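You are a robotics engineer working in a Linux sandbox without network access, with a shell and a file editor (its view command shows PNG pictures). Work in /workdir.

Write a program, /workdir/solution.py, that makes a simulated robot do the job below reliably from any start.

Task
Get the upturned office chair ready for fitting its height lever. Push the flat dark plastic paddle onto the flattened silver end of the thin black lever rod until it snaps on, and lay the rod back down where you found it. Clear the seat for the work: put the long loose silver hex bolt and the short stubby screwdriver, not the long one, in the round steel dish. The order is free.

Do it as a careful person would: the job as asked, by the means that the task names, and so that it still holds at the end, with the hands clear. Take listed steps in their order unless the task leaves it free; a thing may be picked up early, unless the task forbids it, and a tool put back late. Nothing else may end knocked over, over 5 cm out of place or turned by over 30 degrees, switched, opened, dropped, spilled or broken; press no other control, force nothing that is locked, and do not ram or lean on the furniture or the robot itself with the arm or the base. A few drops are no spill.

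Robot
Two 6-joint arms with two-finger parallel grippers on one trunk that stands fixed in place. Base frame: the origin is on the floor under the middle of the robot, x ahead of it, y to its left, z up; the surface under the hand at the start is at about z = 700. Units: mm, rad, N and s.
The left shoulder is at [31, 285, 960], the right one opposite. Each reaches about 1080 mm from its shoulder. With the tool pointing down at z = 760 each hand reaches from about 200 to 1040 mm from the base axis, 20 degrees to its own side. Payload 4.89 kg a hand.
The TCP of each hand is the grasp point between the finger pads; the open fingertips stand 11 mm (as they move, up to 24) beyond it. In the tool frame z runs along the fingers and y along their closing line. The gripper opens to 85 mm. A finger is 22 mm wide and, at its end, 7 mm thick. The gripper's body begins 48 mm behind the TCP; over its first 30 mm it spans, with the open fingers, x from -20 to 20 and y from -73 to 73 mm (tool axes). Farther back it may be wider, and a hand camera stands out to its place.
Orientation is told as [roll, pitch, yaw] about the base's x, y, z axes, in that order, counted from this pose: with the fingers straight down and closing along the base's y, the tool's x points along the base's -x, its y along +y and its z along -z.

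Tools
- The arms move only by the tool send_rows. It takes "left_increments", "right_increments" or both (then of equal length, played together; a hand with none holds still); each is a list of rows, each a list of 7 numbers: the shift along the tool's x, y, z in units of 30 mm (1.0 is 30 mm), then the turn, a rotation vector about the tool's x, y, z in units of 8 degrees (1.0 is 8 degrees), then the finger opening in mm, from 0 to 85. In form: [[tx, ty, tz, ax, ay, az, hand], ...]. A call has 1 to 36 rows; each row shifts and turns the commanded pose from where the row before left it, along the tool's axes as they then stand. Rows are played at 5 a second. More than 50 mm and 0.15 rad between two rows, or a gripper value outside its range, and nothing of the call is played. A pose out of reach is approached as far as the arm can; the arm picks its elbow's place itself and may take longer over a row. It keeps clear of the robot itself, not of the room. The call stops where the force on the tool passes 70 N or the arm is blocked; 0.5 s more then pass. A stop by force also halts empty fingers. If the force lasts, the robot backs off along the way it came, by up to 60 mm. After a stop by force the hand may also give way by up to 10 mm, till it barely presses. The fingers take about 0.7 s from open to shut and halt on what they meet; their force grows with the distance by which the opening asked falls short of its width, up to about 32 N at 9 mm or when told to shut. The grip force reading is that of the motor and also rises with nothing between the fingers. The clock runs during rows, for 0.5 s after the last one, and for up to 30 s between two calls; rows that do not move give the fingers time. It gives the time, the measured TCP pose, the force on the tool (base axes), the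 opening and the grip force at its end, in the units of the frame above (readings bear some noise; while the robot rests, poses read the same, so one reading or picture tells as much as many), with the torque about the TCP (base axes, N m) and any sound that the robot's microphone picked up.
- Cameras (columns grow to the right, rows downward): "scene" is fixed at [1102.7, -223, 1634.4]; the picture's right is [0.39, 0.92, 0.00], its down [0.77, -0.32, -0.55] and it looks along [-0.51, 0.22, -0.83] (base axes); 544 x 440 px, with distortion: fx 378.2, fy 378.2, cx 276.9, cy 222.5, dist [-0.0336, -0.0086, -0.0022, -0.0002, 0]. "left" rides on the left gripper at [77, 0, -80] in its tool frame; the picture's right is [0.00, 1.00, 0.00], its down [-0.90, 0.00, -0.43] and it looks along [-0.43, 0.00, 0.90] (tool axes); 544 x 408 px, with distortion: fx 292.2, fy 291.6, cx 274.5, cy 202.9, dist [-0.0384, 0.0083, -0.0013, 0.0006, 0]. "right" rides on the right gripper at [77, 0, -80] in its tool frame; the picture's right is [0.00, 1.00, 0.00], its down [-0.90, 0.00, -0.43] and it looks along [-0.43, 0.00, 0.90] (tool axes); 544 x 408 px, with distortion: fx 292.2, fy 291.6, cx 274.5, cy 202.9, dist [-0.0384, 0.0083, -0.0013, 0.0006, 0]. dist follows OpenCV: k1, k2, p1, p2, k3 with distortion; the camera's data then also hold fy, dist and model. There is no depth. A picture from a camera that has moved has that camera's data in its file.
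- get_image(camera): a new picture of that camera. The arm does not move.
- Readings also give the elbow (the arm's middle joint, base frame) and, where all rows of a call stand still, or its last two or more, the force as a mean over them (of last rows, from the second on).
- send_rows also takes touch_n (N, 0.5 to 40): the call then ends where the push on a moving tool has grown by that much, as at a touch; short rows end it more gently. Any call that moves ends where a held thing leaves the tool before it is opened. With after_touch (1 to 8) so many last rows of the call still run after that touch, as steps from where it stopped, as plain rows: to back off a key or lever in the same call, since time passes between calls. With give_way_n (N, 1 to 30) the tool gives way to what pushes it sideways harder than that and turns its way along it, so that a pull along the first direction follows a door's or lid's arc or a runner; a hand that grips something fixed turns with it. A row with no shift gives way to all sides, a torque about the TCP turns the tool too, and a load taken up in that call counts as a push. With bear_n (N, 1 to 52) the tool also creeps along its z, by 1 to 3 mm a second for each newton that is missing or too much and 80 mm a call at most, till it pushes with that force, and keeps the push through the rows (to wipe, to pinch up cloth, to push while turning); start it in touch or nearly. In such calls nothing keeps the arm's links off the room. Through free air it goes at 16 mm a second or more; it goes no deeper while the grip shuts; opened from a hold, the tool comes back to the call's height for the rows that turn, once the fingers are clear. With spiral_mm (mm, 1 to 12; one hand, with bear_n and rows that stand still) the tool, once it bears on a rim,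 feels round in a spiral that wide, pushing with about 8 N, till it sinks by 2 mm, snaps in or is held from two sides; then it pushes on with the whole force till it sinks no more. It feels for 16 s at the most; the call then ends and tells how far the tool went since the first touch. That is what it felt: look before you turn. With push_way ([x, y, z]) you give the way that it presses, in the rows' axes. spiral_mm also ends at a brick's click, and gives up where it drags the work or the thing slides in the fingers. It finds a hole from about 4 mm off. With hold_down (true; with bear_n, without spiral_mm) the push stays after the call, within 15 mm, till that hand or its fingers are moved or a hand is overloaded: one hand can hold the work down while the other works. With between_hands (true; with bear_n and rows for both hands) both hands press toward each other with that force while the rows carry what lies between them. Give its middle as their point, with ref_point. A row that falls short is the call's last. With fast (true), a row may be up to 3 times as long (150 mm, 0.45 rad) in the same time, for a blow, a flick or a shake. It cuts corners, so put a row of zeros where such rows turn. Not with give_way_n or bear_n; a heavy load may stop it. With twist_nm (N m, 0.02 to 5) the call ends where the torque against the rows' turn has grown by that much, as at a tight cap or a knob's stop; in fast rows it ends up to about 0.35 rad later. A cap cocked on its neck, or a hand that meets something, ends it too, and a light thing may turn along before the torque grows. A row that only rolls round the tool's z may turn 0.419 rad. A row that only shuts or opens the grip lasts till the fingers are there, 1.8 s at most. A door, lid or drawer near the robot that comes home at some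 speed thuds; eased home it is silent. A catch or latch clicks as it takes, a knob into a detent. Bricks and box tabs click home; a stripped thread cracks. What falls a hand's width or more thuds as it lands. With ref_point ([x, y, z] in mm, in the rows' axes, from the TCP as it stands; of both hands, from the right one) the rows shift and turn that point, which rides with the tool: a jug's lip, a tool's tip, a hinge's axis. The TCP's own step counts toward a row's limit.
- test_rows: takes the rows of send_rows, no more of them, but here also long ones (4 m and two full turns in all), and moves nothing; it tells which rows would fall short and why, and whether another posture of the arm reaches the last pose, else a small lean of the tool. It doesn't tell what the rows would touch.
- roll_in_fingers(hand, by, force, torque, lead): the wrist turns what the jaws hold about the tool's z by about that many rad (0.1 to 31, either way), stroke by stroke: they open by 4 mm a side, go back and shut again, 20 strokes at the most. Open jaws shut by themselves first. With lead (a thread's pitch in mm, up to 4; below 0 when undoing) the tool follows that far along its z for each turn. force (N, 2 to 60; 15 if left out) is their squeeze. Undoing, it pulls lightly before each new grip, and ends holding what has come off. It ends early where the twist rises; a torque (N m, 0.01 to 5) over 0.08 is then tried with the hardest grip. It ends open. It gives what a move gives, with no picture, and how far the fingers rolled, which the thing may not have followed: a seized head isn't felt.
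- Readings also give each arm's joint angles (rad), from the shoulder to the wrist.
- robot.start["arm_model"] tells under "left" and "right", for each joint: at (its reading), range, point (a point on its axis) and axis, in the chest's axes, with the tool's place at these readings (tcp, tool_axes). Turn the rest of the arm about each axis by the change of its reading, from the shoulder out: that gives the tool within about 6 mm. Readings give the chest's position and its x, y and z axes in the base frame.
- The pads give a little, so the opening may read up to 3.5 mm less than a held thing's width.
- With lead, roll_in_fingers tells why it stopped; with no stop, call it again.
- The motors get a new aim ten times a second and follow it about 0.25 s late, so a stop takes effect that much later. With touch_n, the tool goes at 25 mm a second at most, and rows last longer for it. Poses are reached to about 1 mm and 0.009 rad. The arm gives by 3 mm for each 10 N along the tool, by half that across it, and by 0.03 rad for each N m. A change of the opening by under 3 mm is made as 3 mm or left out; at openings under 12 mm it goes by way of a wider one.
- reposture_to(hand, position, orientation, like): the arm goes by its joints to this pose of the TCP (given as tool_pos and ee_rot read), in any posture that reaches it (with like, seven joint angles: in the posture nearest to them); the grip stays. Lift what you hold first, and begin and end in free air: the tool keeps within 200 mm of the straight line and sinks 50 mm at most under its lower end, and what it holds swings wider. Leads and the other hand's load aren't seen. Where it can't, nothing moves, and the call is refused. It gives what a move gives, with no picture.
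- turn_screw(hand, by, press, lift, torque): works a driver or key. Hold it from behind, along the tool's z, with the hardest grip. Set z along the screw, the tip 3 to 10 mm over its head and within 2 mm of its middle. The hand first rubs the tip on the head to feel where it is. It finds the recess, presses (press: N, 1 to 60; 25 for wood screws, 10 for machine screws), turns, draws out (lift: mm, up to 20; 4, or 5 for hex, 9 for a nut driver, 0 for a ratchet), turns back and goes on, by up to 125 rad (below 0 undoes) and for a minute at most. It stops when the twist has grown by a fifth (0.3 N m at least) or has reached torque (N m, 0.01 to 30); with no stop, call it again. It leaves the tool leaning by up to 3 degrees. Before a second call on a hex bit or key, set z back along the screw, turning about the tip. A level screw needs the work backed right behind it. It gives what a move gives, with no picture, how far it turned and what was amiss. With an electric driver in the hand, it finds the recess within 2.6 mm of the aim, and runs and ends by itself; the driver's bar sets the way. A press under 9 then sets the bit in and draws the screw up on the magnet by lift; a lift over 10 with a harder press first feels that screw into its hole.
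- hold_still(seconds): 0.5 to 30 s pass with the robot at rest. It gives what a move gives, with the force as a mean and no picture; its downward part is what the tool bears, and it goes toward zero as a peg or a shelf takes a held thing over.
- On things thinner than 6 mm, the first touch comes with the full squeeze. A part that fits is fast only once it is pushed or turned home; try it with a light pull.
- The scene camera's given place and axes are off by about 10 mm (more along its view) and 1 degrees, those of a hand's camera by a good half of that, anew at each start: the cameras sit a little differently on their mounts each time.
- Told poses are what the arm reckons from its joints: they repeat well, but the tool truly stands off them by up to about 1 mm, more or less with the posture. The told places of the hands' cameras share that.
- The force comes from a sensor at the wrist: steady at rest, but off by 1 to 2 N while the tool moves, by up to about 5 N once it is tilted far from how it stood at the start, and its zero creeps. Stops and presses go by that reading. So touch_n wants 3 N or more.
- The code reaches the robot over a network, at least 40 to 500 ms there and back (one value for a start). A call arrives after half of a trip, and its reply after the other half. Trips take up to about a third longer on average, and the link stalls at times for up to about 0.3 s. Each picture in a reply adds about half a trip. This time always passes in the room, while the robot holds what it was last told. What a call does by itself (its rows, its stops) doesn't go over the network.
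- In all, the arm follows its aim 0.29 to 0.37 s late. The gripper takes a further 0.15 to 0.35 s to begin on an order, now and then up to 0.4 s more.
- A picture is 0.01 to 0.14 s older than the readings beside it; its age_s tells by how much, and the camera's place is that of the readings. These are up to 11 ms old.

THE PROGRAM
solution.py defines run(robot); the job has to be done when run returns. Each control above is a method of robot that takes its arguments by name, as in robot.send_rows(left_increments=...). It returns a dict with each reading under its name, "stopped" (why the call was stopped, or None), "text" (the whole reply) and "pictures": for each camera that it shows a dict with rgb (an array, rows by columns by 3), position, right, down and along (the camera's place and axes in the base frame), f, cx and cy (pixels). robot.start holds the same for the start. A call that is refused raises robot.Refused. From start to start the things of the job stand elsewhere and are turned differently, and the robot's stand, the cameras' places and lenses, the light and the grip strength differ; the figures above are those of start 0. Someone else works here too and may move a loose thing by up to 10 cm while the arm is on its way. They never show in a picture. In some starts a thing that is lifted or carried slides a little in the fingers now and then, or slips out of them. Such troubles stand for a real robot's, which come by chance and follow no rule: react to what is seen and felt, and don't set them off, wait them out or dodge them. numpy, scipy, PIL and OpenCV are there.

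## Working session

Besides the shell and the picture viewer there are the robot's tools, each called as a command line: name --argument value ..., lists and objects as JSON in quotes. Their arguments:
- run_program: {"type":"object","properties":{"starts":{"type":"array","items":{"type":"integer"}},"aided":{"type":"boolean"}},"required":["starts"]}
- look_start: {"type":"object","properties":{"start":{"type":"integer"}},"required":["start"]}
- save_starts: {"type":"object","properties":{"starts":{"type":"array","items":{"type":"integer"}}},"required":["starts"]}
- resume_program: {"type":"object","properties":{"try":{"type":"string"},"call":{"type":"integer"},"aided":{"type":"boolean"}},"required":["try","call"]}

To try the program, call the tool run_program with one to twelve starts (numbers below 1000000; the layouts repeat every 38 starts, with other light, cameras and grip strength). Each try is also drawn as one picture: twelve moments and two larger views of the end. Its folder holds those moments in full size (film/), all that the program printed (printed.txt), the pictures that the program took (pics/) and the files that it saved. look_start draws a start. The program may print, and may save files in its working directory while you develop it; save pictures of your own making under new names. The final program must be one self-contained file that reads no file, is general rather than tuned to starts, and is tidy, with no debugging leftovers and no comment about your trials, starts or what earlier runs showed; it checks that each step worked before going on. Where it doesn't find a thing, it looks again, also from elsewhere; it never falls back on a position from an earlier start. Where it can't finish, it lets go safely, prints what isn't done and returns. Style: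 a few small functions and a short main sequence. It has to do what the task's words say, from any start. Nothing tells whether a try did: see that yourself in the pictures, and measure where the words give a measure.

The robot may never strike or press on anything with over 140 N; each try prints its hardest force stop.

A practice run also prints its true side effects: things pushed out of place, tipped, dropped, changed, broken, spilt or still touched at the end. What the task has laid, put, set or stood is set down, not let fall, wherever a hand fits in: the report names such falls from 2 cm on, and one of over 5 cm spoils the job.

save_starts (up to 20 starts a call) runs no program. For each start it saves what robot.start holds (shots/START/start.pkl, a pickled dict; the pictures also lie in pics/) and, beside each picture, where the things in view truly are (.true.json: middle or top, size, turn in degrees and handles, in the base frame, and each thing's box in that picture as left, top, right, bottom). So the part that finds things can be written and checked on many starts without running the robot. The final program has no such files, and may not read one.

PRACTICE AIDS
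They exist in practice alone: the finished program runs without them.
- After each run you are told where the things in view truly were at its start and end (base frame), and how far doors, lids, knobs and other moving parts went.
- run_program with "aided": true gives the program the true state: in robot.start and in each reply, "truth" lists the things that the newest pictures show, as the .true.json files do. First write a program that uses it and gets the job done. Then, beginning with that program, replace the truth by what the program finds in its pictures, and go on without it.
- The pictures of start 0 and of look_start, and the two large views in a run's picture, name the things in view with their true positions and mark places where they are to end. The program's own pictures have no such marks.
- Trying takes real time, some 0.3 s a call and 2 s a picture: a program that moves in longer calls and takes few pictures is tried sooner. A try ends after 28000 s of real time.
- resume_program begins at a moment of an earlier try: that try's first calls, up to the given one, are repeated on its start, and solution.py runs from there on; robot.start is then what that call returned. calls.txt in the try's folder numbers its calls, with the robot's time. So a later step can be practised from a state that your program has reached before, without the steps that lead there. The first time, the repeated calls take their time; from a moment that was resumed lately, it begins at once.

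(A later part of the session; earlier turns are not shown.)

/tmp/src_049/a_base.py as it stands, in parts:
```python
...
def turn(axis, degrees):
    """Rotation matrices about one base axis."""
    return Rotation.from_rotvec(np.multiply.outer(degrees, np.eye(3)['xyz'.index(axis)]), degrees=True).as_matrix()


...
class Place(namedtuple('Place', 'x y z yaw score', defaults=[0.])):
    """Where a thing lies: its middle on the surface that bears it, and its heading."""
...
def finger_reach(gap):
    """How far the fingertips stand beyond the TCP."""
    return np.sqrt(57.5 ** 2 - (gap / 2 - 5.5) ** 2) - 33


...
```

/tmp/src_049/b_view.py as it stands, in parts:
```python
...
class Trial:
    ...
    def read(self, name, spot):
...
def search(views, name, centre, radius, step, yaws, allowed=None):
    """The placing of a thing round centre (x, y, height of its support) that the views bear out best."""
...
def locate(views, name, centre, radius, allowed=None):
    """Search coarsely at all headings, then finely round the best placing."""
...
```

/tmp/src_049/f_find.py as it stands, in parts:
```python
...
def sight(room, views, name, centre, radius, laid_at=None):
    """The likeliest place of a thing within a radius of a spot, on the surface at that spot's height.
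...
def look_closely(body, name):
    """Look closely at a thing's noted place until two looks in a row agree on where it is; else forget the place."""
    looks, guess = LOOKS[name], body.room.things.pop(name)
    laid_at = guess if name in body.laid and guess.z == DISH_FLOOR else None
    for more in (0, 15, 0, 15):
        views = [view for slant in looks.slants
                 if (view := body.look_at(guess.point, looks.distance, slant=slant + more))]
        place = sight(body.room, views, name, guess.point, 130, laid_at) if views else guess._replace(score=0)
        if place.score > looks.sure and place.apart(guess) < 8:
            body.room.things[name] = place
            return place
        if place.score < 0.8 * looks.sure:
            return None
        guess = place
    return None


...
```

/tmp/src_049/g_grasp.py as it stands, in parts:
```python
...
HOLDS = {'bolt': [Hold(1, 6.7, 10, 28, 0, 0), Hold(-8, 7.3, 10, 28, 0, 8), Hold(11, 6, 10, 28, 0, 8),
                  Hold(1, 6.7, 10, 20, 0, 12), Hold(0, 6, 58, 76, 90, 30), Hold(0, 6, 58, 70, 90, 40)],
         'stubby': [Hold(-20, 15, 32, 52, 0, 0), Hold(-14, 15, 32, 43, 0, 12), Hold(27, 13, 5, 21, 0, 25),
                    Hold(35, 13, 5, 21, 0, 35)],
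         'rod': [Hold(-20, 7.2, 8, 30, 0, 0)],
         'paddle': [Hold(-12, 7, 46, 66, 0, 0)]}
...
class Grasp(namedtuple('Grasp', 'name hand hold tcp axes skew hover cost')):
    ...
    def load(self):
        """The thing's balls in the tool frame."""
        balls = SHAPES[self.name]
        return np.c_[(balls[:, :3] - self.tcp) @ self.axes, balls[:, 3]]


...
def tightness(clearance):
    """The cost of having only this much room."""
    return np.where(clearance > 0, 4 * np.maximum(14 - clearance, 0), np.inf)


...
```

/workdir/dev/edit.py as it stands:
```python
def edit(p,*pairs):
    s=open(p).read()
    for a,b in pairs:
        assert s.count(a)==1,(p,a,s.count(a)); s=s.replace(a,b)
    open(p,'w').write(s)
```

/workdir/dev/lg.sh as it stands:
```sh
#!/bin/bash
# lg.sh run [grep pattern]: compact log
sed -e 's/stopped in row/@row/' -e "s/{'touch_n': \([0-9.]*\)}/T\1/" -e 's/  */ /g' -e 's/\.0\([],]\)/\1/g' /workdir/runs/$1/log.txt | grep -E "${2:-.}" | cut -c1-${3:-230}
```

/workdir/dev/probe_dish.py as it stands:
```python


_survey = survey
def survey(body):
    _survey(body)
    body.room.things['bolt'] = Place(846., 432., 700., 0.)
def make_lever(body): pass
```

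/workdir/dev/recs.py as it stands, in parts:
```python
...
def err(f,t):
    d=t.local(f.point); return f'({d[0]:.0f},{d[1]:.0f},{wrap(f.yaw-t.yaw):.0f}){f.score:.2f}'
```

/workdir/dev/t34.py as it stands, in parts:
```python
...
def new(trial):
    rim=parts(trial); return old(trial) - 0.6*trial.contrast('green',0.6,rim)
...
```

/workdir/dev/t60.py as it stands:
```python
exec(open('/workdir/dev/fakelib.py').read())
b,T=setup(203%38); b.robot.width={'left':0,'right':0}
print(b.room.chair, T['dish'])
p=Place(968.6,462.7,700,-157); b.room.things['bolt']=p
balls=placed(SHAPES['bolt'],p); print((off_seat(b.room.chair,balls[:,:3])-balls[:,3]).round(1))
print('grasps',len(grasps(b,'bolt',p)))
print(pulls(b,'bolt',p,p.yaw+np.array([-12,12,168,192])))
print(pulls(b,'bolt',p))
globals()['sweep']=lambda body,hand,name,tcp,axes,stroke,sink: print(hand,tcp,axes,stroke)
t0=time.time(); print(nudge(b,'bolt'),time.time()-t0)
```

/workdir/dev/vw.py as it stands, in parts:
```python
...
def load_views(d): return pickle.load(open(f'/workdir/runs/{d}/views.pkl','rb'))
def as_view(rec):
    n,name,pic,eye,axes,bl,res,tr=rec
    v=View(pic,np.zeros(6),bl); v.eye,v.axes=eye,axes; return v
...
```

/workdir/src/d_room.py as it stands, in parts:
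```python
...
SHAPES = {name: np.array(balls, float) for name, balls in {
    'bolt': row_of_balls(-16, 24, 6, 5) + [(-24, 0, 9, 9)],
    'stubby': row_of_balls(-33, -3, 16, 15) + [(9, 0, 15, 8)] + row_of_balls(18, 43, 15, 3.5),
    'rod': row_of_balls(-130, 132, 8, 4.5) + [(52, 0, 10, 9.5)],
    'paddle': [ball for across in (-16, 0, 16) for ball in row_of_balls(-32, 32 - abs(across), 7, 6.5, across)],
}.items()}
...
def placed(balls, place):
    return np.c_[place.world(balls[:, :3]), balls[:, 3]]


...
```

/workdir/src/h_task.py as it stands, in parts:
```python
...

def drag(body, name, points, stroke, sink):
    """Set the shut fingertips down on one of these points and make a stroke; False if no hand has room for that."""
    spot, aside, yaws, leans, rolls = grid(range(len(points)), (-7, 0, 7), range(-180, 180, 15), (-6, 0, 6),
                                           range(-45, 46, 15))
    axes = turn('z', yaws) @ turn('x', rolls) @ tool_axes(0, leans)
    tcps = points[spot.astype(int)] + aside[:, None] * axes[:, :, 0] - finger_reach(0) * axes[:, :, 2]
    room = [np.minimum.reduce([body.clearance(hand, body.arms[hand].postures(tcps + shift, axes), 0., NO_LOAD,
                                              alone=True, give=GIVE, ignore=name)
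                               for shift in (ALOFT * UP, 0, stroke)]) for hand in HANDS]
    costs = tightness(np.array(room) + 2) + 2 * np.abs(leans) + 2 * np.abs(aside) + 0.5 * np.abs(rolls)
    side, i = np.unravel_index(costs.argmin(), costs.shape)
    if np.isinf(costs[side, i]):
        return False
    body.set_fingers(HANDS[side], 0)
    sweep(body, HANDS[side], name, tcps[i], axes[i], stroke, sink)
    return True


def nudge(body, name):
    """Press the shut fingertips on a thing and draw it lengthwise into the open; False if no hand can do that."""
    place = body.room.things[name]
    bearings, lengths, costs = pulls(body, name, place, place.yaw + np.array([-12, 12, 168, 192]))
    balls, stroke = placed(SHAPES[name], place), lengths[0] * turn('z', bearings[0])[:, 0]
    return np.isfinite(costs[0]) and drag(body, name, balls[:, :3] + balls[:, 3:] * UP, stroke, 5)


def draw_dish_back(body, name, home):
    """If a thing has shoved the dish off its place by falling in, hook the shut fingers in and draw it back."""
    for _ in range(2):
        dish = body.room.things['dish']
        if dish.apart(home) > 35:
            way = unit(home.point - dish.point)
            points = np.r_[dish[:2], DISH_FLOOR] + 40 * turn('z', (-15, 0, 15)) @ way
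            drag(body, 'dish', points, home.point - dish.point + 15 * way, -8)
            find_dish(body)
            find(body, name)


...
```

```bash
cd /workdir && dev/lg.sh 054_start203 . 200 | sed -n '/chair/,/PICK stubby/p'
```

```text
chair (1154.7,216.6,770 y15.0 s0.25) mounts [-3.2 5.4 -0.4] [-3.9 1.2 12.3]
 #30 sight dish r260 (542.2,15.2,700 y0.0 s0.24) 
 #33 sight dish r260 (667.8,419.8,700 y0.0 s0.84) 
 #35 sight dish r130 (665.8,419.9,700 y0.0 s0.83) 
 #39 sight bolt r130 (973.8,464.6,700 y-155.9 s0.48) 
 #41 sight bolt r260 (973.3,465.3,700 y-157.4 s0.85) 
 #45 sight bolt r130 (968.8,462.6,700 y-156.5 s0.85) 
 #46 t225 left 3r [968.9 450.7 801.1] F [-0.3 0.2 0.5] gap 0.0 31.2 
#46 SWEEP left bolt [937.9 455.9 734.4] [ 2.2 1.3 -9.7] [-98. -19.9 0. ] 5
 #47 t233 left 36r [937.6 455.7 804.2] F [-0.5 0. 0.4] gap 0.0 31.2 
 #48 t241 left 36r T3.0 [937.2 455.6 751.8] F [-0.7 0.3 0.8] gap 0.0 31.2 
 #49 t245 left 19r T3.0 [937.2 455.9 733.6] F [-0.9 0. 1.9] gap 0.0 30.8 @row 16 (left hand): TOUCH
 #50 t246 left 1r [937.1 455.8 733.5] F [-0.3 0.1 8.9] gap 0.0 31.3 
 #51 t252 left 25r T11.0 [837.4 435.5 728.4] F [-0.6 0. 0.5] gap 0.0 30.8 
 #52 t254 left 9r [846.7 437.9 798.3] F [-1.2 0. 0. ] gap 0.0 31.1 
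swept [-1.2, 0, 0] [-0.6, 0.6, 0.2]
PRINT Trouble: the bolt lay where no hand could take it.
#52 RECOVER
 #58 sight dish r130 (663.6,420.3,700 y0.0 s0.82) 
 #62 sight bolt r130 (960.1,459.3,700 y25.1 s0.76) 
 #66 sight bolt r130 (959.2,458.5,700 y20.9 s0.78) 
 #67 t287 left 3r [966.5 447.2 801.4] F [-0.4 0.3 0.3] gap 0.0 33.7 
#67 SWEEP left bolt [927.9 452.9 741.4] [ 2.2 1.3 -9.7] [-69.1 -10.9 0. ] 5
 #68 t294 left 29r [927.3 453.7 811.8] F [-0.6 0. 0.5] gap 0.0 33.4 
 #69 t302 left 36r T3.0 [926.9 453. 759.4] F [-0.6 0. 0.8] gap 0.0 33.5 
 #70 t306 left 19r T3.0 [926. 452.9 732.7] F [-0.8 0.3 3.5] gap 0.0 33.8 
 #71 t307 left 1r [926.2 452.8 732.2] F [-3.3 0. 11. ] gap 0.0 32.0 
 #72 t312 left 18r T11.0 [857. 442.3 725.7] F [-0.5 0.3 0.3] gap 0.0 33.2 
 #73 t314 left 9r [866.5 443.7 796.5] F [-0.8 -0.2 0.2] gap 0.0 33.5 
swept [-0.8, -0.2, 0.2] [-1, 0, -0.2]
PRINT Trouble: the bolt lay where no hand could take it.
#73 RECOVER
 #79 sight dish r130 (665.6,419.9,700 y0.0 s0.84) 
 #83 sight bolt r130 (955.6,458.2,700 y-156.0 s0.75) 
 #87 sight bolt r130 (950.7,455.9,700 y19.2 s0.75) 
 #88 t346 left 3r [963.4 445.6 802.2] F [0. 0.3 0.3] gap 0.0 33.5 
#88 SWEEP left bolt [919.1 451. 741.4] [ 2.2 1.3 -9.7] [-69.5 -8.7 0. ] 5
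 #89 t352 left 29r [919.2 450.8 812.9] F [-0.4 -0.1 0.4] gap 0.0 33.8 
 #90 t360 left 36r T3.0 [918.4 450.6 759.9] F [-0.6 0.1 0.6] gap 0.0 34.2 
 #91 t365 left 19r T3.0 [918.5 450.7 733. ] F [-0.7 0.4 1. ] gap 0.0 34.1 @row 19 (left hand): TOUCH
 #92 t366 left 1r [918.6 450.6 732.3] F [-2.9 -0.2 8.2] gap 0.0 33.9 
 #93 t371 left 18r T11.0 [848.3 440.8 727.6] F [-0.1 0.1 0.3] gap 0.0 33.5 
 #94 t373 left 9r [857.8 442.8 796.3] F [-0.6 0.2 -0.3] gap 0.0 33.8 
swept [-0.6, 0.2, -0.3] [-0.7, 0.4, -0.2]
PRINT Trouble: the bolt lay where no hand could take it.
#94 RECOVER
 #100 sight dish r130 (665.3,419.9,700 y0.0 s0.82) 
 #104 sight bolt r130 (944.9,445.4,700 y14.1 s0.70) 
 #108 sight bolt r130 (944.1,444.8,700 y11.4 s0.76) 
 #109 t404 left 3r [955.4 435.2 801. ] F [-0.5 0.8 0.3] gap 0.0 34.0 
#109 SWEEP left bolt [917.1 446.1 742.2] [ 0. 0. -10.] [-70. 0.8 0. ] 5
 #110 t410 left 25r [916.9 447. 812.8] F [0.2 0.8 0.2] gap 0.0 33.6 
 #111 t418 left 36r T3.0 [917.4 447.2 759. ] F [0. 0.3 0.8] gap 0.0 33.3 
 #112 t422 left 19r T3.0 [916.6 446.9 733.8] F [0. 0.3 1.3] gap 0.0 33.3 @row 19 (left hand): TOUCH
 #113 t423 left 1r [916.6 446.9 733.7] F [-3.4 0.2 9.5] gap 0.0 34.2 
 #114 t428 left 18r T11.0 [845.9 447.3 728.7] F [0.4 0.6 0.2] gap 0.0 33.8 
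 #115 t430 left 9r [856. 446.8 799.2] F [ 0.4 0.7 -0.1] gap 0.0 33.6 
swept [0.4, 0.7, -0.1] [-0.6, 0.2, 0.4]
PRINT Trouble: the bolt lay where no hand could take it.
#115 RECOVER
 #121 sight dish r130 (662.7,418.4,700 y0.0 s0.81) 
 #125 sight bolt r130 (945.3,445.3,700 y14.4 s0.72) 
 #129 sight bolt r130 (944.1,444.6,700 y11.8 s0.76) 
 #130 t461 left 3r [955.4 435.4 800.9] F [-0.5 0.6 0.2] gap 0.0 33.8 
#130 SWEEP left bolt [917.2 445.8 742.2] [ 0. 0. -10.] [-70. 0.2 0. ] 5
 #131 t467 left 25r [917.1 446.7 813.1] F [0.1 0.6 0.3] gap 0.0 33.9 
 #132 t475 left 36r T3.0 [916.6 446.4 759. ] F [0.2 0.6 0.9] gap 0.0 33.1 
 #133 t480 left 19r T3.0 [916.7 446.4 733.9] F [0.1 0.6 1.5] gap 0.0 33.4 @row 19 (left hand): TOUCH
 #134 t481 left 1r [916.7 446.4 733.7] F [-3.2 0.5 10.3] gap 0.0 34.2 
 #135 t485 left 18r T11.0 [847. 445. 728.4] F [0.5 0.8 0.3] gap 0.0 33.7 
 #136 t488 left 9r [856.5 444.9 798.3] F [0. 1.1 0. ] gap 0.0 33.4 
swept [0, 1.1, 0] [-0.2, 0.1, 0.2]
PRINT Trouble: the bolt lay where no hand could take it.
#136 RECOVER
 #142 sight dish r130 (665.7,419.2,700 y0.0 s0.82) 
 #146 sight bolt r130 (945.4,445.4,700 y13.7 s0.71) 
 #150 sight bolt r130 (944.4,444.8,700 y11.9 s0.75) 
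 #151 t519 left 3r [955.7 435.6 802.1] F [-0.2 0.6 0.6] gap 0.0 33.5 
#151 SWEEP left bolt [917.4 446. 742.2] [ 0. 0. -10.] [-70. 0.2 0. ] 5
 #152 t525 left 25r [917.4 446.1 812.5] F [0.4 0.7 0.1] gap 0.0 33.9 
 #153 t533 left 36r T3.0 [917.6 446.3 758.6] F [0.1 0.5 1.1] gap 0.0 33.6 
 #154 t538 left 19r T3.0 [917.5 445.9 733.7] F [-0.3 0.8 2.1] gap 0.0 33.9 @row 19 (left hand): TOUCH
 #155 t539 left 1r [917.4 445.9 733.6] F [-3.3 0.7 10.3] gap 0.0 33.9 
 #156 t543 left 18r T11.0 [847.5 445.2 729. ] F [0.5 0.6 0.4] gap 0.0 33.2 
 #157 t546 left 9r [857.3 446. 798.5] F [-0.2 1.1 -0.1] gap 0.0 33.4 
swept [-0.2, 1.1, -0.1] [-0.7, -0.1, 0]
PRINT Trouble: the bolt lay where no hand could take it.
#157 RECOVER
 #163 sight dish r130 (665.6,419.4,700 y0.0 s0.83) 
 #167 sight bolt r130 (940.5,442.2,700 y14.2 s0.72) 
 #171 sight bolt r130 (938.2,441.5,700 y12.0 s0.74) 
 #172 t577 left 3r [950.4 432.8 801.2] F [0. 0.6 0.5] gap 0.0 29.5 
#172 SWEEP left bolt [911.2 442.6 742.2] [ 0. 0. -10.] [-70. 0.1 0. ] 5
 #173 t583 left 25r [910.3 443.4 812.5] F [0.4 0.9 0.4] gap 0.0 29.8 
 #174 t591 left 36r T3.0 [910.8 443.4 758.5] F [0. 0.6 1.3] gap 0.0 30.0 
 #175 t595 left 19r T3.0 [910.8 443.3 733.8] F [0.1 0.8 2.5] gap 0.0 29.6 @row 19 (left hand): TOUCH
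 #176 t596 left 1r [910.7 443.3 733.6] F [-3. 0.6 10.7] gap 0.0 29.4 
 #177 t601 left 18r T11.0 [840.3 442.7 728.5] F [0.7 0.7 1. ] gap 0.0 29.5 
 #178 t603 left 9r [849.9 441.7 799.1] F [0.1 0.9 0.3] gap 0.0 29.7 
swept [0.1, 0.9, 0.3] [-0.7, 0.3, 0.2]
PRINT Trouble: the bolt lay where no hand could take it.
#178 RECOVER
 #184 sight dish r130 (665.8,419.5,700 y0.0 s0.83) 
 #188 sight bolt r130 (938.3,441.7,700 y15.2 s0.71) 
 #192 sight bolt r130 (939,441.5,700 y12.0 s0.73) 
 #193 t634 left 3r [947.8 429.5 800.8] F [0.1 0.8 0.7] gap 0.0 34.0 
#193 SWEEP left bolt [912. 442.5 742.2] [ 0. 0. -10.] [-70. 0.1 0. ] 5
 #194 t640 left 25r [911.3 440.7 812.3] F [0.8 0.9 0.5] gap 0.0 33.9 
 #195 t648 left 36r T3.0 [912.1 440.8 758.7] F [0.2 0.5 0.8] gap 0.0 33.4 
 #196 t653 left 19r T3.0 [911.9 441.3 733.8] F [0.7 0.7 1.8] gap 0.0 33.9 @row 19 (left hand): TOUCH
 #197 t654 left 1r [911.9 441.3 733.7] F [-2.6 0.5 10.2] gap 0.0 33.8 
 #198 t658 left 18r T11.0 [841.5 440.1 728.9] F [0.5 0.8 0.4] gap 0.0 34.1 
 #199 t661 left 9r [852.1 440.1 799. ] F [0.2 0.5 0. ] gap 0.0 34.1 
swept [0.2, 0.5, 0] [0.2, 0.6, 0.5]
PRINT Trouble: the bolt lay where no hand could take it.
#199 RECOVER
 #205 sight dish r130 (665.6,419.5,700 y0.0 s0.83) 
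 #209 sight bolt r130 (931.3,440.8,700 y13.4 s0.75) 
 #213 sight bolt r130 (931.1,440.5,700 y13.5 s0.78) 
 #214 t692 left 3r [942.8 430.4 801.2] F [-0.4 0.9 0.5] gap 0.0 33.6 
#214 SWEEP left bolt [904.2 440.9 742.2] [ 0. 0. -10.] [-70. -1.8 0. ] 5
 #215 t697 left 25r [905. 441. 813.] F [0.5 0.7 0.7] gap 0.0 34.2 
 #216 t705 left 36r T3.0 [904.9 441. 758.9] F [0.2 0.7 1. ] gap 0.0 34.1 
 #217 t710 left 19r T3.0 [905.1 440.8 734.3] F [0.1 0.9 2.1] gap 0.0 33.9 @row 19 (left hand): TOUCH
 #218 t711 left 1r [905.1 440.8 734.1] F [-3.3 0.7 10.2] gap 0.0 33.3 
 #219 t715 left 18r T11.0 [837.2 441.1 734.1] F [4. 0.5 9.5] gap 0.0 33.4 
 #220 t718 left 9r [845.7 440.2 799.7] F [-0.1 0.7 0.2] gap 0.0 34.3 
swept [-0.1, 0.7, 0.2] [-0.2, 0.6, 0.4]
PRINT Trouble: the bolt lay where no hand could take it.
#220 RECOVER
 #226 sight dish r130 (665.5,420,700 y0.0 s0.83) 
 #230 sight bolt r130 (864.6,438.8,700 y-167.3 s0.75) 
 #234 sight bolt r130 (866.2,439.7,700 y-166.9 s0.78) 
#234 PICK bolt left tilt10 roll0 sk0 (11, 6, 10, 28, 0, 8.0) hv90 c23
 #236 still bolt True 
 #240 t760 left 3r [853.8 437.2 727.9] F [-0.5 0.5 0.9] gap 9.9 41.7 
 #241 t761 left 4r [853.7 437.2 747.3] F [-0.7 0.4 -0.2] gap 9.9 41.8 
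 #242 t765 left 11r [671.3 405.2 783.6] F [0.1 0.6 0.1] gap 9.9 41.2 
 #243 sight dish r120 (663,419.2,700 y0.0 s0.57) 
#243 SET [671.5 405. 741.5]
 #244 t767 left 6r T6.0 [671.2 404.8 755.7] F [-0.5 0.5 0.9] gap 9.9 42.2 
 #245 t770 left 25r T4.0 [671.2 405. 741.6] F [-0.4 0.3 1.6] gap 9.9 41.5 @row 14 (left hand): TOUCH
 #246 t771 left 1r [670.3 404.8 742.7] F [-0.2 0.4 0.4] gap 9.9 41.7 
 #253 sight bolt r130 (681.3,409.1,714 y-152.6 s0.84) 
 #255 sight dish r130 (665.4,419.9,700 y0.0 s0.83) 
 #257 sight stubby r130 (1045,230.9,770 y-64.1 s0.93) 
#257 PICK stubby left tilt45 roll0 sk0 (-20, 15, 32, 52, 0, 0.0) hv45 c28
```

```bash
cd /workdir && grep -n "^LOOKS" -A12 src/c_looks.py; python3 - <<'EOF'
import pickle,numpy as np
from PIL import Image
v=pickle.load(open('runs/053_start199/views.pkl','rb'))
ims=[]
for n,name,pic,eye,axes,bl,r,t in sorted(v,key=lambda x:x[0]):
    if name=='bolt' and 30<n<=42 and len(ims)<6 or n in (46,):
        print(n,np.round(eye),np.round(axes[2] if axes.shape==(3,3) else axes,2),np.round(r,2)); ims.append(Image.fromarray(np.array(pic['rgb'],np.uint8)))
W=Image.new('RGB',(544*3,408*2))
for i,x in enumerate(ims[:6]): W.paste(x,(544*(i%3),408*(i//3)))
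W.save('/tmp/v.png')
EOF
```

```text
116:LOOKS = {'chair': Looks(chair_match, 380, 8., 5, 0.3, 300, [0]),
117-         'dish': Looks(dish_match, 95, 3., 360, 0.5, 280, [10]),
118-         'bolt': Looks(bolt_match, 40, 2., 9, 0.68, 190, [25, 0]),
119-         'stubby': Looks(stubby_match, 45, 2., 9, 0.7, 190, [0]),
120-         'rod': Looks(rod_match, 145, 3., 3, 0.66, 310, [0]),
121-         'paddle': Looks(paddle_match, 50, 2., 9, 0.58, 190, [25]),
122-         'lever': Looks(lever_match, 175, 3., 3, 0.64, 380, [0])}
33 [760. 158. 893.] [ 0.21  0.   -0.98] [ 8.3552e+02  1.2807e+02  7.1400e+02 -1.6786e+02  7.4000e-01]
34 [825. 158. 907.] [-0.13  0.01 -0.99] [ 8.3552e+02  1.2807e+02  7.1400e+02 -1.6786e+02  7.4000e-01]
37 [839.   9. 866.] [-0.    0.74 -0.67] [8.1828e+02 1.4872e+02 7.1400e+02 8.6100e+01 5.7000e-01]
38 [862. 123. 906.] [-0.3   0.08 -0.95] [8.1828e+02 1.4872e+02 7.1400e+02 8.6100e+01 5.7000e-01]
41 [747. 170. 894.] [ 0.21 -0.05 -0.98] [8.1991e+02 1.5624e+02 7.1400e+02 9.8310e+01 5.4000e-01]
42 [812. 153. 907.] [-0.13  0.04 -0.99] [8.1991e+02 1.5624e+02 7.1400e+02 9.8310e+01 5.4000e-01]
46 [779. 186. 933.] [ 0.04 -0.01 -1.  ] [8.2883e+02 1.5827e+02 7.1400e+02 1.2285e+02 5.6000e-01]
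```

View /tmp/v.png

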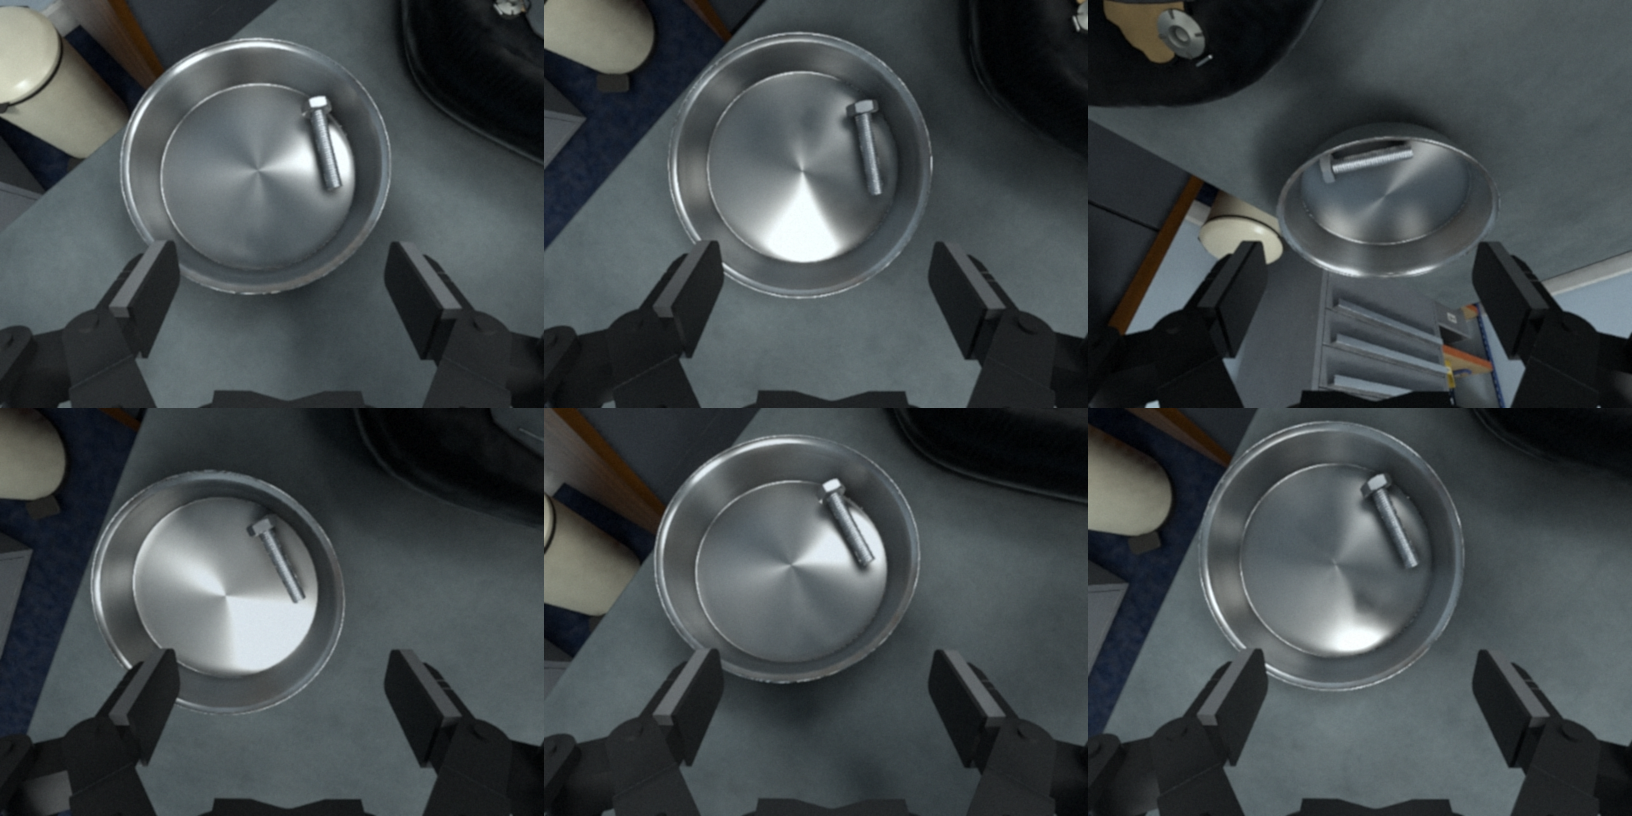

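```bash
cd /workdir && sed -n '/^def bolt_match/,/^def stubby_match/p;/^LOOKS/,$p' src/c_looks.py; cat dev/env.py
```

```text
def bolt_match(trial):
    """A steel bar of the right length, with a wider head. Among the dish's reflections its outline counts for more."""
    bar = [((u, 0, up), (u, -11, up), (u, 11, up)) for u, up in zip(range(-14, 27, 6), [8] * 3 + [5] * 4)]
    ends = [((25, 0, 5), (35, 0, 5)), ((-26, 0, 8), (-37, 0, 8))]
    head = [((-25, way * 6, 10), (25, way * 8.5, 5)) for way in SIDES]
    sides = [line((-19, way * 4.5), (28, way * 4.5), 7, 6) for way in SIDES]
    faces = [line((-29, -9), (-29, 9), 10, 3), line((29, -3), (29, 3), 5, 1)]
    faces += [line((-21.5, way * 6), (-21.5, way * 9), 10, 1) for way in SIDES]
    shine = 0.59 * steel(trial, bar) + 0.22 * steel(trial, ends) + 0.19 * steel(trial, head)
    outline = 0.63 * trial.edges(*sides) + 0.37 * trial.edges(*faces)
    return shine + (0.5 if trial.centre[2] == DISH_FLOOR else 0.32) * (outline - shine)


def stubby_match(trial):
LOOKS = {'chair': Looks(chair_match, 380, 8., 5, 0.3, 300, [0]),
         'dish': Looks(dish_match, 95, 3., 360, 0.5, 280, [10]),
         'bolt': Looks(bolt_match, 40, 2., 9, 0.68, 190, [25, 0]),
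         'stubby': Looks(stubby_match, 45, 2., 9, 0.7, 190, [0]),
         'rod': Looks(rod_match, 145, 3., 3, 0.66, 310, [0]),
         'paddle': Looks(paddle_match, 50, 2., 9, 0.58, 190, [25]),
         'lever': Looks(lever_match, 175, 3., 3, 0.64, 380, [0])}
import sys,re,pickle,json,glob,time,os; sys.path.insert(0,'/workdir/dev')
_src=''.join(open(f).read() for f in sorted(glob.glob('/workdir/src/*.py')))
exec(compile(_src,'solution','exec'))
import cam as C
from mont import mont
def true_chair(s):
    o,R=C.bench(s); p=o+R@[572,239.3,770]
    return Place(*p,np.degrees(np.arctan2(R[1,0],R[0,0]))+15.3)
def start_of(s): return pickle.load(open(f'/workdir/shots/{s}/start.pkl','rb'))
def start_views(s):
    st=start_of(s); bl=[]
    for h in HANDS:
        a=Arm(h,st); P=a.postures(st[h+'_tool_pos'],DOWN); ax,l,b=a.unfold(P)
        bl.append(l[0]); fb=np.r_[finger_balls(85)+[0,0,0,5],PALM_BALLS[:2]]; bl.append(carried(fb,P[:,:3],ax)[0])
    return [View(p,blockers=np.concatenate(bl)) for p in st['pictures'].values()]
def show(col,g=0.6):
    im=np.nan_to_num(np.exp(col)-6,nan=0).clip(0,255); im=(255*(im/255)**g).astype(np.uint8)[...,::-1].copy()
    im[np.isnan(col[...,0])]=(90,0,90); return im
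```

```bash
cd /workdir && cat src/b_view.py; cat dev/recs.py
```

```text
# ---------------------------------------------------------------- pictures

class View:
    """A picture, the camera's true place, and the pixels in which nothing hides the work."""

    def __init__(self, picture, mount=np.zeros(6), blockers=()):
        self.picture, self.blockers = picture, np.reshape(blockers, (-1, 4))
        told = np.array([picture['right'], picture['down'], picture['along']], float)
        self.eye = picture['position'] + mount[:3] @ told
        self.axes = Rotation.from_rotvec(mount[3:6]).as_matrix() @ told
        self.focal = np.array([picture['f'], picture.get('fy', picture['f'])], float)
        self.middle = np.array([picture['cx'], picture['cy']], float)
        self.lens = np.array(picture.get('dist', np.zeros(5)), float)

    def project(self, points):
        seen = (points - self.eye) @ self.axes.T
        x, y = np.moveaxis(np.clip(seen[..., :2] / np.maximum(seen[..., 2:], 1e-3), -2, 2), -1, 0)
        k1, k2, p1, p2 = self.lens[:4]
        r2 = x * x + y * y
        gain = 1 + k1 * np.minimum(r2, 2) + k2 * np.minimum(r2, 2) ** 2
        bent = [x * gain + 2 * p1 * x * y + p2 * (r2 + 2 * x * x), y * gain + 2 * p2 * x * y + p1 * (r2 + 2 * y * y)]
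        return np.stack(bent, -1) * self.focal + self.middle

    def cast(self, pixels, height):
        """Where the pixels' rays meet a level plane."""
        matrix = np.array([[self.focal[0], 0, self.middle[0]], [0, self.focal[1], self.middle[1]], [0, 0, 1]])
        plain = cv2.undistortPoints(np.reshape(pixels, (-1, 1, 2)), matrix, self.lens)[:, 0]
        rays = np.c_[plain, np.ones(len(plain))] @ self.axes
        return self.eye + rays * (height - self.eye[2]) / rays[:, 2:]

    def clear(self):
        """1 at the pixels that no blocker covers."""
        mask = np.ones(self.picture['rgb'].shape[:2], np.float32)
        ring = np.linspace(0, 2 * np.pi, 16, endpoint=False)[:, None]
        for *centre, radius in self.blockers:
            ray = centre - self.eye
            if ray @ self.axes[2] > radius:
                across = unit(np.cross(ray, self.axes[1]))
                outline = centre + radius * (np.cos(ring) * across + np.sin(ring) * unit(np.cross(ray, across)))
                cv2.fillConvexPoly(mask, np.round(self.project(outline)).astype(np.int32), 0)
        return mask

    def shows(self, points):
        """The share of these points that the picture shows."""
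        return cv2.remap(self.clear, self.project(points[None]).astype(np.float32), None, cv2.INTER_NEAREST).mean()

    def footprint(self, point):
        """The width of a pixel at a point."""
        return np.linalg.norm(self.eye - point) / self.focal[0]

    def from_above(self, centre, cells, step):
        """The picture laid on a level plane (rows along y, columns along x): log colours, NaN where unseen."""
        offsets = np.arange(-cells, cells + 1) * step
        x, y = np.meshgrid(centre[0] + offsets, centre[1] + offsets)
        where = self.project(np.stack([x, y, np.full_like(x, centre[2])], -1)).astype(np.float32)
        softness = max(0.5, 0.4 * step / self.footprint(centre))
        rgb = cv2.GaussianBlur(self.picture['rgb'].astype(np.float32), (0, 0), softness)
        colours = np.log(cv2.remap(rgb, where, None, cv2.INTER_LINEAR) + 6)
        colours[cv2.remap(self.clear, where, None, cv2.INTER_LINEAR) < 0.999] = np.nan
        return colours


def blur(layer, size):
    """A Gaussian blur that leaves out unseen cells."""
    seen = ~np.isnan(layer)
    total = cv2.GaussianBlur(np.where(seen, layer, np.float32(0)), (0, 0), size)
    return np.where(seen, total / (cv2.GaussianBlur(seen.astype(np.float32), (0, 0), size) + 1e-6), layer)


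def mean(terms):
    terms = list(terms)
    return sum(terms) / np.float32(len(terms))


def feature_maps(colours, pixel, step):
    """Lightness, tints, fine detail and edges of a plane on which a pixel covers so many cells.

    Edges are given by the cosine and sine of twice their direction, which fade where there is none.
    """
    red, green, blue = np.moveaxis(colours, -1, 0)
    grain = max(1., pixel)
    maps = {'light': (red + green + blue) / 3, 'green': blur(green - (red + 0.5 * blue) / 1.5, 1.5 * grain),
            'yellow': (red + green) / 2 - blue}
    detail = np.abs(maps['light'] - blur(maps['light'], 1.5 / step))
    maps['detail'] = np.log(blur(detail, 2 / step) + 0.003)
    slopes = [np.gradient(layer * (grain / faint)) for layer, faint in
              ((blur(maps['light'], 0.7 * grain), 0.015), (maps['green'], 0.004))]
    squares = [np.nan_to_num(across + 1j * down) ** 2 for down, across in slopes]
    edges = (sum(squares) / (sum(map(np.abs, squares)) + 1)).astype(np.complex64)
    return {**maps, 'cos': edges.real.copy(), 'sin': edges.imag.copy()}


class Trial:
    """Tries a thing's looks against a view, at one heading and every middle on a grid at once.

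    Spots are (along, across, up) from the thing's middle on the surface that bears it.
    """

    def __init__(self, view, centre, radius, reach, step):
        self.view, self.centre, self.step = view, centre, step
        self.inner, self.margin = int(radius / step), int(reach / step) + 4
        self.yaw, self.planes = 0., {}

    def read(self, name, spot):
        along, across, up = spot
        if up not in self.planes:
            colours = self.view.from_above(self.centre + up * UP, self.inner + self.margin, self.step)
            self.planes[up] = feature_maps(colours, self.view.footprint(self.centre) / self.step, self.step)
        offset = complex(along, across) * np.exp(1j * np.radians(self.yaw)) / self.step
        row, column = round(offset.imag) + self.margin, round(offset.real) + self.margin
        return self.planes[up][name][row:row + 2 * self.inner + 1, column:column + 2 * self.inner + 1]

    def contrast(self, name, full, pairs):
        """From 0 to 1: how fully the first spot of each pair shows more of a feature than all the others."""
        shares = ((self.read(name, more) - functools.reduce(np.maximum, [self.read(name, spot) for spot in less]))
                  / np.float32(full) for more, *less in pairs)
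        return mean(np.tanh(np.fmax(share, 0)) for share in shares)

    def edges(self, *lines):
        """Up to 1: how well edges run along these lines of spots."""
        terms = []
        for a, b in itertools.chain(*map(itertools.pairwise, lines)):
            spot = ((a[0] + b[0]) / 2, (a[1] + b[1]) / 2, a[2])
            twice = 2 * (np.arctan2(b[1] - a[1], b[0] - a[0]) + np.radians(self.yaw + 90))
            terms.append(self.read('cos', spot) * float(np.cos(twice)) + self.read('sin', spot) * float(np.sin(twice)))
        return mean(terms)


def search(views, name, centre, radius, step, yaws, allowed=None):
    """The placing of a thing round centre (x, y, height of its support) that the views bear out best."""
    centre, looks = np.asarray(centre, float), LOOKS[name]
    trials = [Trial(view, centre, radius, looks.reach, step) for view in views]
    offsets = np.arange(-trials[0].inner, trials[0].inner + 1) * step
    x, y = np.meshgrid(centre[0] + offsets, centre[1] + offsets)
    weight = 1 if allowed is None else allowed(np.stack([x, y, np.full_like(x, centre[2])], -1))
    scores = []
    for yaw in yaws:
        for trial in trials:
            trial.yaw = yaw
        scores.append((weight * mean(looks.match(trial) for trial in trials)).astype(np.float32))
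    scores = np.array(scores)
    top = scores.max()
    hills = ndimage.label(scores > top - 0.02, np.ones((3, 3, 3)))[0]
    hill = np.nonzero(hills == hills.flat[scores.argmax()])
    middle = np.average([x[hill[1:]], y[hill[1:]], np.asarray(yaws)[hill[0]]], 1, scores[hill] - top + 0.021)
    return Place(*middle[:2], centre[2], wrap(middle[2]), float(top))


def locate(views, name, centre, radius, allowed=None):
    """Search coarsely at all headings, then finely round the best placing."""
    step, stride = LOOKS[name].step, LOOKS[name].stride
    found = search(views, name, centre, radius, step, np.arange(0, 360, stride), allowed)
    for share, flips in ((1 / 2, (0, 180)), (1 / 5, (0,))):
        yaws = [0] if stride == 360 else np.add.outer(flips, np.linspace(-2, 2, 9) * stride * share).ravel() + found.yaw
        found = search(views, name, found.point, 8 * step * share, step * share, yaws, allowed)
    return found


# ---------------------------------------------------------------- the bench, and the hand cameras' mounts

def bench_points(view, centre, cells=50, step=8.):
    """Points all over the stretch of bench that a view shows round a spot, told by its colour."""
    maps, middle = feature_maps(view.from_above(centre, cells, step), 1., step), (slice(cells - 15, cells + 16),) * 2
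    alike = np.all([np.abs(maps[name] - np.nanmedian(maps[name][middle])) < spread
                    for name, spread in (('green', 0.02), ('yellow', 0.06), ('light', 0.5))], 0)
    stretches = ndimage.label(ndimage.binary_opening(alike, np.ones((3, 3))))[0]
    rows, columns = np.nonzero(np.isin(stretches, stretches[middle]) & (stretches > 0))
    return centre + step * np.c_[columns - cells, rows - cells, 0 * rows]


def bench_grain(view, centre, cells):
    """The bench top's fine mottle from above at 1 mm a cell, and where it is bare."""
    level = view.from_above(centre, cells, 1.).mean(-1)
    grain = np.nan_to_num(blur(level, 1.2) - blur(level, 6), nan=1)
    bare = cv2.erode((np.abs(grain) < 0.06).astype(np.uint8), np.ones((9, 9)))
    return grain * bare, bare


def matching_spots(first, second, slack, half=24):
    """Pairs of cells at which two maps of the bench show the same patch."""
    pairs = []
    spots = range(half + slack, len(first[0]) - half - slack, half)
    for row, column in itertools.product(spots, spots):
        patch = np.s_[row - half:row + half + 1, column - half:column + half + 1]
        if min(first[1][patch].mean(), second[1][patch].mean()) < 0.95:
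            continue
        wide = half + slack
        fit = cv2.matchTemplate(second[0][row - wide:row + wide + 1, column - wide:column + wide + 1],
                                first[0][patch], cv2.TM_CCOEFF_NORMED)
        _, likeness, _, (u, v) = cv2.minMaxLoc(fit)
        if likeness > 0.35 and 0 < min(u, v) and max(u, v) < 2 * slack:
            fine = [(a - c) / (2 * (a - 2 * b + c) - 1e-9) for a, b, c in (fit[v, u - 1:u + 2], fit[v - 1:v + 2, u])]
            pairs.append([(column, row), (column + u - slack + fine[0], row + v - slack + fine[1])])
    return np.reshape(pairs, (-1, 2, 2))


def fit_mount(pictures, centre, cells=230):
    """The shift and turn of a hand camera that make its views of the bench agree, and how many spots bear it out."""
    mount, spread = np.zeros(6), np.array([6, 6, 6, 0.012, 0.012, 0.012])
    for slack in (24, 6):
        views = [View(picture, mount) for picture in pictures]
        grains = [bench_grain(view, centre, cells) for view in views]
        ties = []
        for i, j in itertools.combinations(range(len(views)), 2):
            pairs = matching_spots(grains[i], grains[j], slack) + centre[:2] - cells
            if len(pairs):
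                points = np.concatenate([pairs, np.full((len(pairs), 2, 1), BENCH)], -1)
                ties.append((i, j, views[i].project(points[:, 0]), views[j].project(points[:, 1])))

        def misfit(mount):
            views = [View(picture, mount) for picture in pictures]
            gaps = [(views[i].cast(a, BENCH) - views[j].cast(b, BENCH))[:, :2].ravel() for i, j, a, b in ties]
            return np.concatenate(gaps + [mount / spread])

        solution = least_squares(misfit, mount, loss='cauchy', f_scale=1., x_scale=spread)
        mount = solution.x
    return mount, int(np.sum(np.abs(solution.fun[:-6]).reshape(-1, 2).max(1, initial=0) < 1))
exec(open('/workdir/dev/vw.py').read().split("if __name__")[0])
def records(pattern,name,test=lambda r,t:True):
    out=[]
    for d in sorted(glob.glob(f'/workdir/runs/{pattern}/views.pkl')):
        d=d.split('/')[-2]; seen=set()
        for r in load_views(d):
            if r[1]==name and r[7] and r[0] not in seen:
                seen.add(r[0]); c=r[7]['centre']; up={'bolt':8.5,'stubby':16}.get(name,8)
                z=min((700.,714.,770.),key=lambda z:abs(c[2]-up-z)) if name in FOR_THE_DISH else 700.
                t=Place(c[0],c[1],z,r[7]['yaw']+90*(name in('rod','lever','paddle')))
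                v=as_view(r); px=v.project(t.point)
                if 30<px[0]<514 and 30<px[1]<378 and v.clear[int(px[1]),int(px[0])] and test(r,t): v.tag=f'{d[9:]}#{r[0]}'; out.append((v,t))
    return out
def err(f,t):
    d=t.local(f.point); return f'({d[0]:.0f},{d[1]:.0f},{wrap(f.yaw-t.yaw):.0f}){f.score:.2f}'
```

```bash
cd /workdir && cat dev/vw.py | head -30; sed -n '/^def steel/,/^def bolt_match/p' src/c_looks.py; cat > dev/t61.py <<'EOF'
exec(open('/workdir/dev/recs.py').read())
t=Place(835.5,127.6,714,-168.5)
for r in sorted(load_views('053_start199'),key=lambda r:r[0]):
    if r[1]=='bolt' and r[0] in (33,34,37,38,41,42,46,81,84,85):
        v=as_view(r)
        f=search([v],'bolt',t.point,4,0.4,t.yaw+np.linspace(-4,4,9)); c=search([v],'bolt',t.point,6,2.,np.arange(0,360,9))
        g=locate([v],'bolt',t.point,130)
        print(r[0],'fine',err(f,t),'coarse',err(c,t),'free',err(g,t))
EOF
python3 dev/t61.py
```

```text
"""vw.py run cols scale lognumbers... -> v/m.png with the found place marked"""
exec(open('/workdir/dev/data.py').read())
def load_views(d): return pickle.load(open(f'/workdir/runs/{d}/views.pkl','rb'))
def as_view(rec):
    n,name,pic,eye,axes,bl,res,tr=rec
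    v=View(pic,np.zeros(6),bl); v.eye,v.axes=eye,axes; return v
if __name__=='__main__':
    V=load_views(sys.argv[1]); ims=[];labs=[]; seen=set()
    for rec in V:
        if str(rec[0]) in sys.argv[4:] and rec[0] not in seen:
            seen.add(rec[0])
            v=as_view(rec); im=C.gam(v.picture['rgb'],0.75)[...,::-1].copy()
            cs,_=cv2.findContours((v.clear<0.5).astype(np.uint8),cv2.RETR_LIST,cv2.CHAIN_APPROX_SIMPLE); cv2.drawContours(im,cs,-1,(255,0,255),1)
            p=Place(*rec[6]); a,b=v.project(p.world([[0,0,8],[25,0,8]])).astype(int); cv2.circle(im,tuple(a),3,(0,0,255),1); cv2.line(im,tuple(a),tuple(b),(0,0,255),1)
            ims.append(im); labs.append(f'#{rec[0]} {rec[1]} {p.score:.2f}')
    mont(ims,'/workdir/v/m.png',int(sys.argv[2]),float(sys.argv[3]),labs)
def steel(trial, pairs):
    """Bare steel shows as bright, except in the steel dish, where it shows by its fine detail."""
    return trial.contrast(*(('detail', 0.5) if trial.centre[2] == DISH_FLOOR else ('light', 0.5)), pairs)


def bolt_match(trial):
33 fine (-2,0,1)0.65 coarse (-4,2,-6)0.56 free (-80,-15,60)0.79
34 fine (0,-1,1)0.90 coarse (0,0,6)0.79 free (0,-0,0)0.92
37 fine (-1,-0,-2)0.58 coarse (-2,6,6)0.60 free (-60,-17,49)0.75
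38 fine (1,-1,2)0.89 coarse (0,-2,-2)0.70 free (12,-25,-102)0.65
41 fine (-3,-2,-3)0.62 coarse (4,-6,-2)0.61 free (-81,-14,65)0.79
42 fine (1,-1,0)0.86 coarse (0,0,-2)0.71 free (-95,-86,-150)0.85
46 fine (-1,1,0)0.73 coarse (-3,-5,-2)0.61 free (-69,-4,-115)0.74
81 fine (2,1,1)0.89 coarse (-1,0,-2)0.81 free (2,1,1)0.88
84 fine (2,2,3)0.88 coarse (-2,0,-2)0.76 free (-0,1,-0)0.83
85 fine (-2,-2,4)0.91 coarse (0,0,-2)0.81 free (-1,-1,4)0.91
```

```bash
cd /workdir && python3 - <<'EOF'
exec(open('dev/edit.py').read())
edit('src/h_task.py',
('''def drag(body, name, points, stroke, sink):
    """Set the shut fingertips down on one of these points and make a stroke; False if no hand has room for that."""
''', '''def drag(body, name, points, stroke, sink):
    """Set the shut fingertips on one of these points, the first if they can, and make a stroke; False if on none."""
'''),
('''    tcps = points[spot.astype(int)] + aside[:, None] * axes[:, :, 0] - finger_reach(0) * axes[:, :, 2]
''', '''    tips = points[spot.astype(int)] + aside[:, None] * axes[:, :, 0]
    tcps = tips - finger_reach(0) * axes[:, :, 2]
'''),
('''    costs = tightness(np.array(room) + 2) + 2 * np.abs(leans) + 2 * np.abs(aside) + 0.5 * np.abs(rolls)
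''', '''    costs = (tightness(np.array(room) + 2) + 3 * np.linalg.norm(tips - points[0], axis=1)
             + 2 * np.abs(leans) + 0.5 * np.abs(rolls))
'''),
('''    balls, stroke = placed(SHAPES[name], place), lengths[0] * turn('z', bearings[0])[:, 0]
''', '''    balls = placed(SHAPES[name], place)[np.argsort(np.abs(SHAPES[name][:, 0] - HOLDS[name][0].along))]
    stroke = lengths[0] * turn('z', bearings[0])[:, 0]
'''),
("40 * turn('z', (-15, 0, 15)) @ way", "40 * turn('z', (0, -15, 15)) @ way"))
edit('src/f_find.py',
('''        place = sight(body.room, views, name, guess.point, 130, laid_at) if views else guess._replace(score=0)
''', '''        places = [sight(body.room, views, name, guess.point, radius, laid_at) for radius in (8, 130) if views]
        place = max(places, key=lambda place: place.score, default=guess._replace(score=0))
'''))
EOF
python3 dev/t60.py | tail -4; dev/build.sh dbg dev/probe_dish.py
```

```text
left [954.03 465.88 731.99] [[ 0.26 -0.84  0.48]
 [-0.97 -0.22  0.13]
 [ 0.   -0.5  -0.87]] [-98.16 -19.08   0.  ]
True 8.43807601928711
1640 solution.py
```

resume_program --try "runs/051_start203" --call 51

```text
start 203: the program ran to its end; ended at 431 s after 143 calls; force stops 0; side effects: none; picture: runs/055_start203/film.png
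truly, at the start (base frame, mm): height lever rod middle [586.0, -24.0, 708.0], turned -90.0 degrees; hex bolt middle [1015.0, 429.0, 779.0], turned 13.0 degrees; steel parts dish middle [664.0, 419.0, 721.0], turned 66.0 degrees; stubby screwdriver middle [1045.0, 229.0, 786.0], turned -64.0 degrees; castor middle [893.0, 290.0, 1229.0], turned -90.0 degrees; third castor wheel middle [893.0, 287.0, 1245.0], turned to -0.0 degrees (shut 0.0, open 360.0); lever paddle middle [641.0, -200.0, 707.0], turned -90.0 degrees
truly, at the end (base frame, mm): height lever rod middle [586.0, -24.0, 708.0], turned -90.0 degrees; hex bolt middle [598.0, 403.0, 720.0], turned -131.0 degrees; steel parts dish middle [602.0, 385.0, 721.0], turned 67.0 degrees; stubby screwdriver middle [617.0, 373.0, 730.0], turned -165.0 degrees
truly, parts that move: third castor wheel turns from 0 (shut) to 360 (open) degrees: -0 at the start, -0 to -0 on the way, -0 at the end; tilt tension knob turns from 0 (shut) to 2160 (open) degrees: 720 at the start, 720 to 720 on the way, 720 at the end; gas lift socket turns from 0 (shut) to 12 (open) degrees: -0 at the start, -0 to -0 on the way, -0 at the end; tool drawer slides from 0 (shut) to 330 (open) mm: 0 at the start, 0 to 0 on the way, 0 at the end; worn castor wheel turns from 0 (shut) to 360 (open) degrees: 0 at the start, 0 to 0 on the way, 0 at the end; gas lift column slides from 0 (shut) to 100 (open) mm: 69.4 at the start, 69.4 to 69.4 on the way, 69.4 at the end; lever keeper screw turns from 0 (shut) to 1080 (open) degrees: 0 at the start, 0 to 0 on the way, 0 at the end; keeper tab washer turns from 0 (shut) to 180 (open) degrees: -0 at the start, -0 to -0 on the way, -0 at the end
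```

```bash
cd /workdir && dev/lg.sh 055_start203 'bolt|SWEEP|T11|PRINT' 160 | head -40
```

```text
 #27 sight bolt r280 (1029.4,477.5,770 y13.7 s0.67) 
 #27 sight bolt r280 (1059.8,204,770 y113.6 s0.55) 
 #39 sight bolt r8 (857,424.8,700 y156.8 s0.11) 
 #39 sight bolt r130 (974.8,465.2,700 y-156.2 s0.48) 
 #41 sight bolt r260 (974.8,465.9,700 y-157.5 s0.82) 
 #45 sight bolt r8 (969.1,463.1,700 y-156.6 s0.82) 
 #45 sight bolt r130 (969.1,463.1,700 y-156.6 s0.82) 
#46 SWEEP left bolt [960.1 467.8 734.4] [ 2.5 0.7 -9.7] [-98. -19.8 0. ] 5
 #51 t255 left 26r T11.0 [862.4 447.5 735.1] F [2. 0.3 9.8] gap 0.0 30.7 
PRINT Trouble: the bolt lay where no hand could take it.
 #62 sight bolt r8 (872.6,443.1,700 y-158.1 s0.77) 
 #62 sight bolt r130 (872.6,443.1,700 y-158.1 s0.77) 
 #66 sight bolt r8 (876.1,444.7,700 y-158.2 s0.76) 
 #66 sight bolt r130 (876.1,444.7,700 y-158.2 s0.76) 
#66 PICK bolt left tilt40 roll0 sk0 (11, 6, 10, 28, 0, 8.0) hv90 c40
 #68 still bolt True 
PRINT Trouble: the left hand was @row 5 (left hand): the held thing left the tool; the commanded pose is now the measured one.
 #84 sight bolt r8 (847,434.1,700 y-159.2 s0.79) 
 #84 sight bolt r130 (847,434,700 y-159.1 s0.80) 
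#84 PICK bolt left tilt5 roll0 sk0 (1, 6.7, 10, 28, 0, 0.0) hv90 c5
 #86 still bolt True 
 #109 sight bolt r8 (596.9,404.6,714 y-134.7 s0.94) 
 #109 sight bolt r130 (596.9,404.6,714 y-134.7 s0.94) 
 #138 sight bolt r8 (596.4,403.9,714 y-134.1 s1.01) 
 #138 sight bolt r130 (596.4,403.9,714 y-134.1 s1.01) 
PRINT Done.
```

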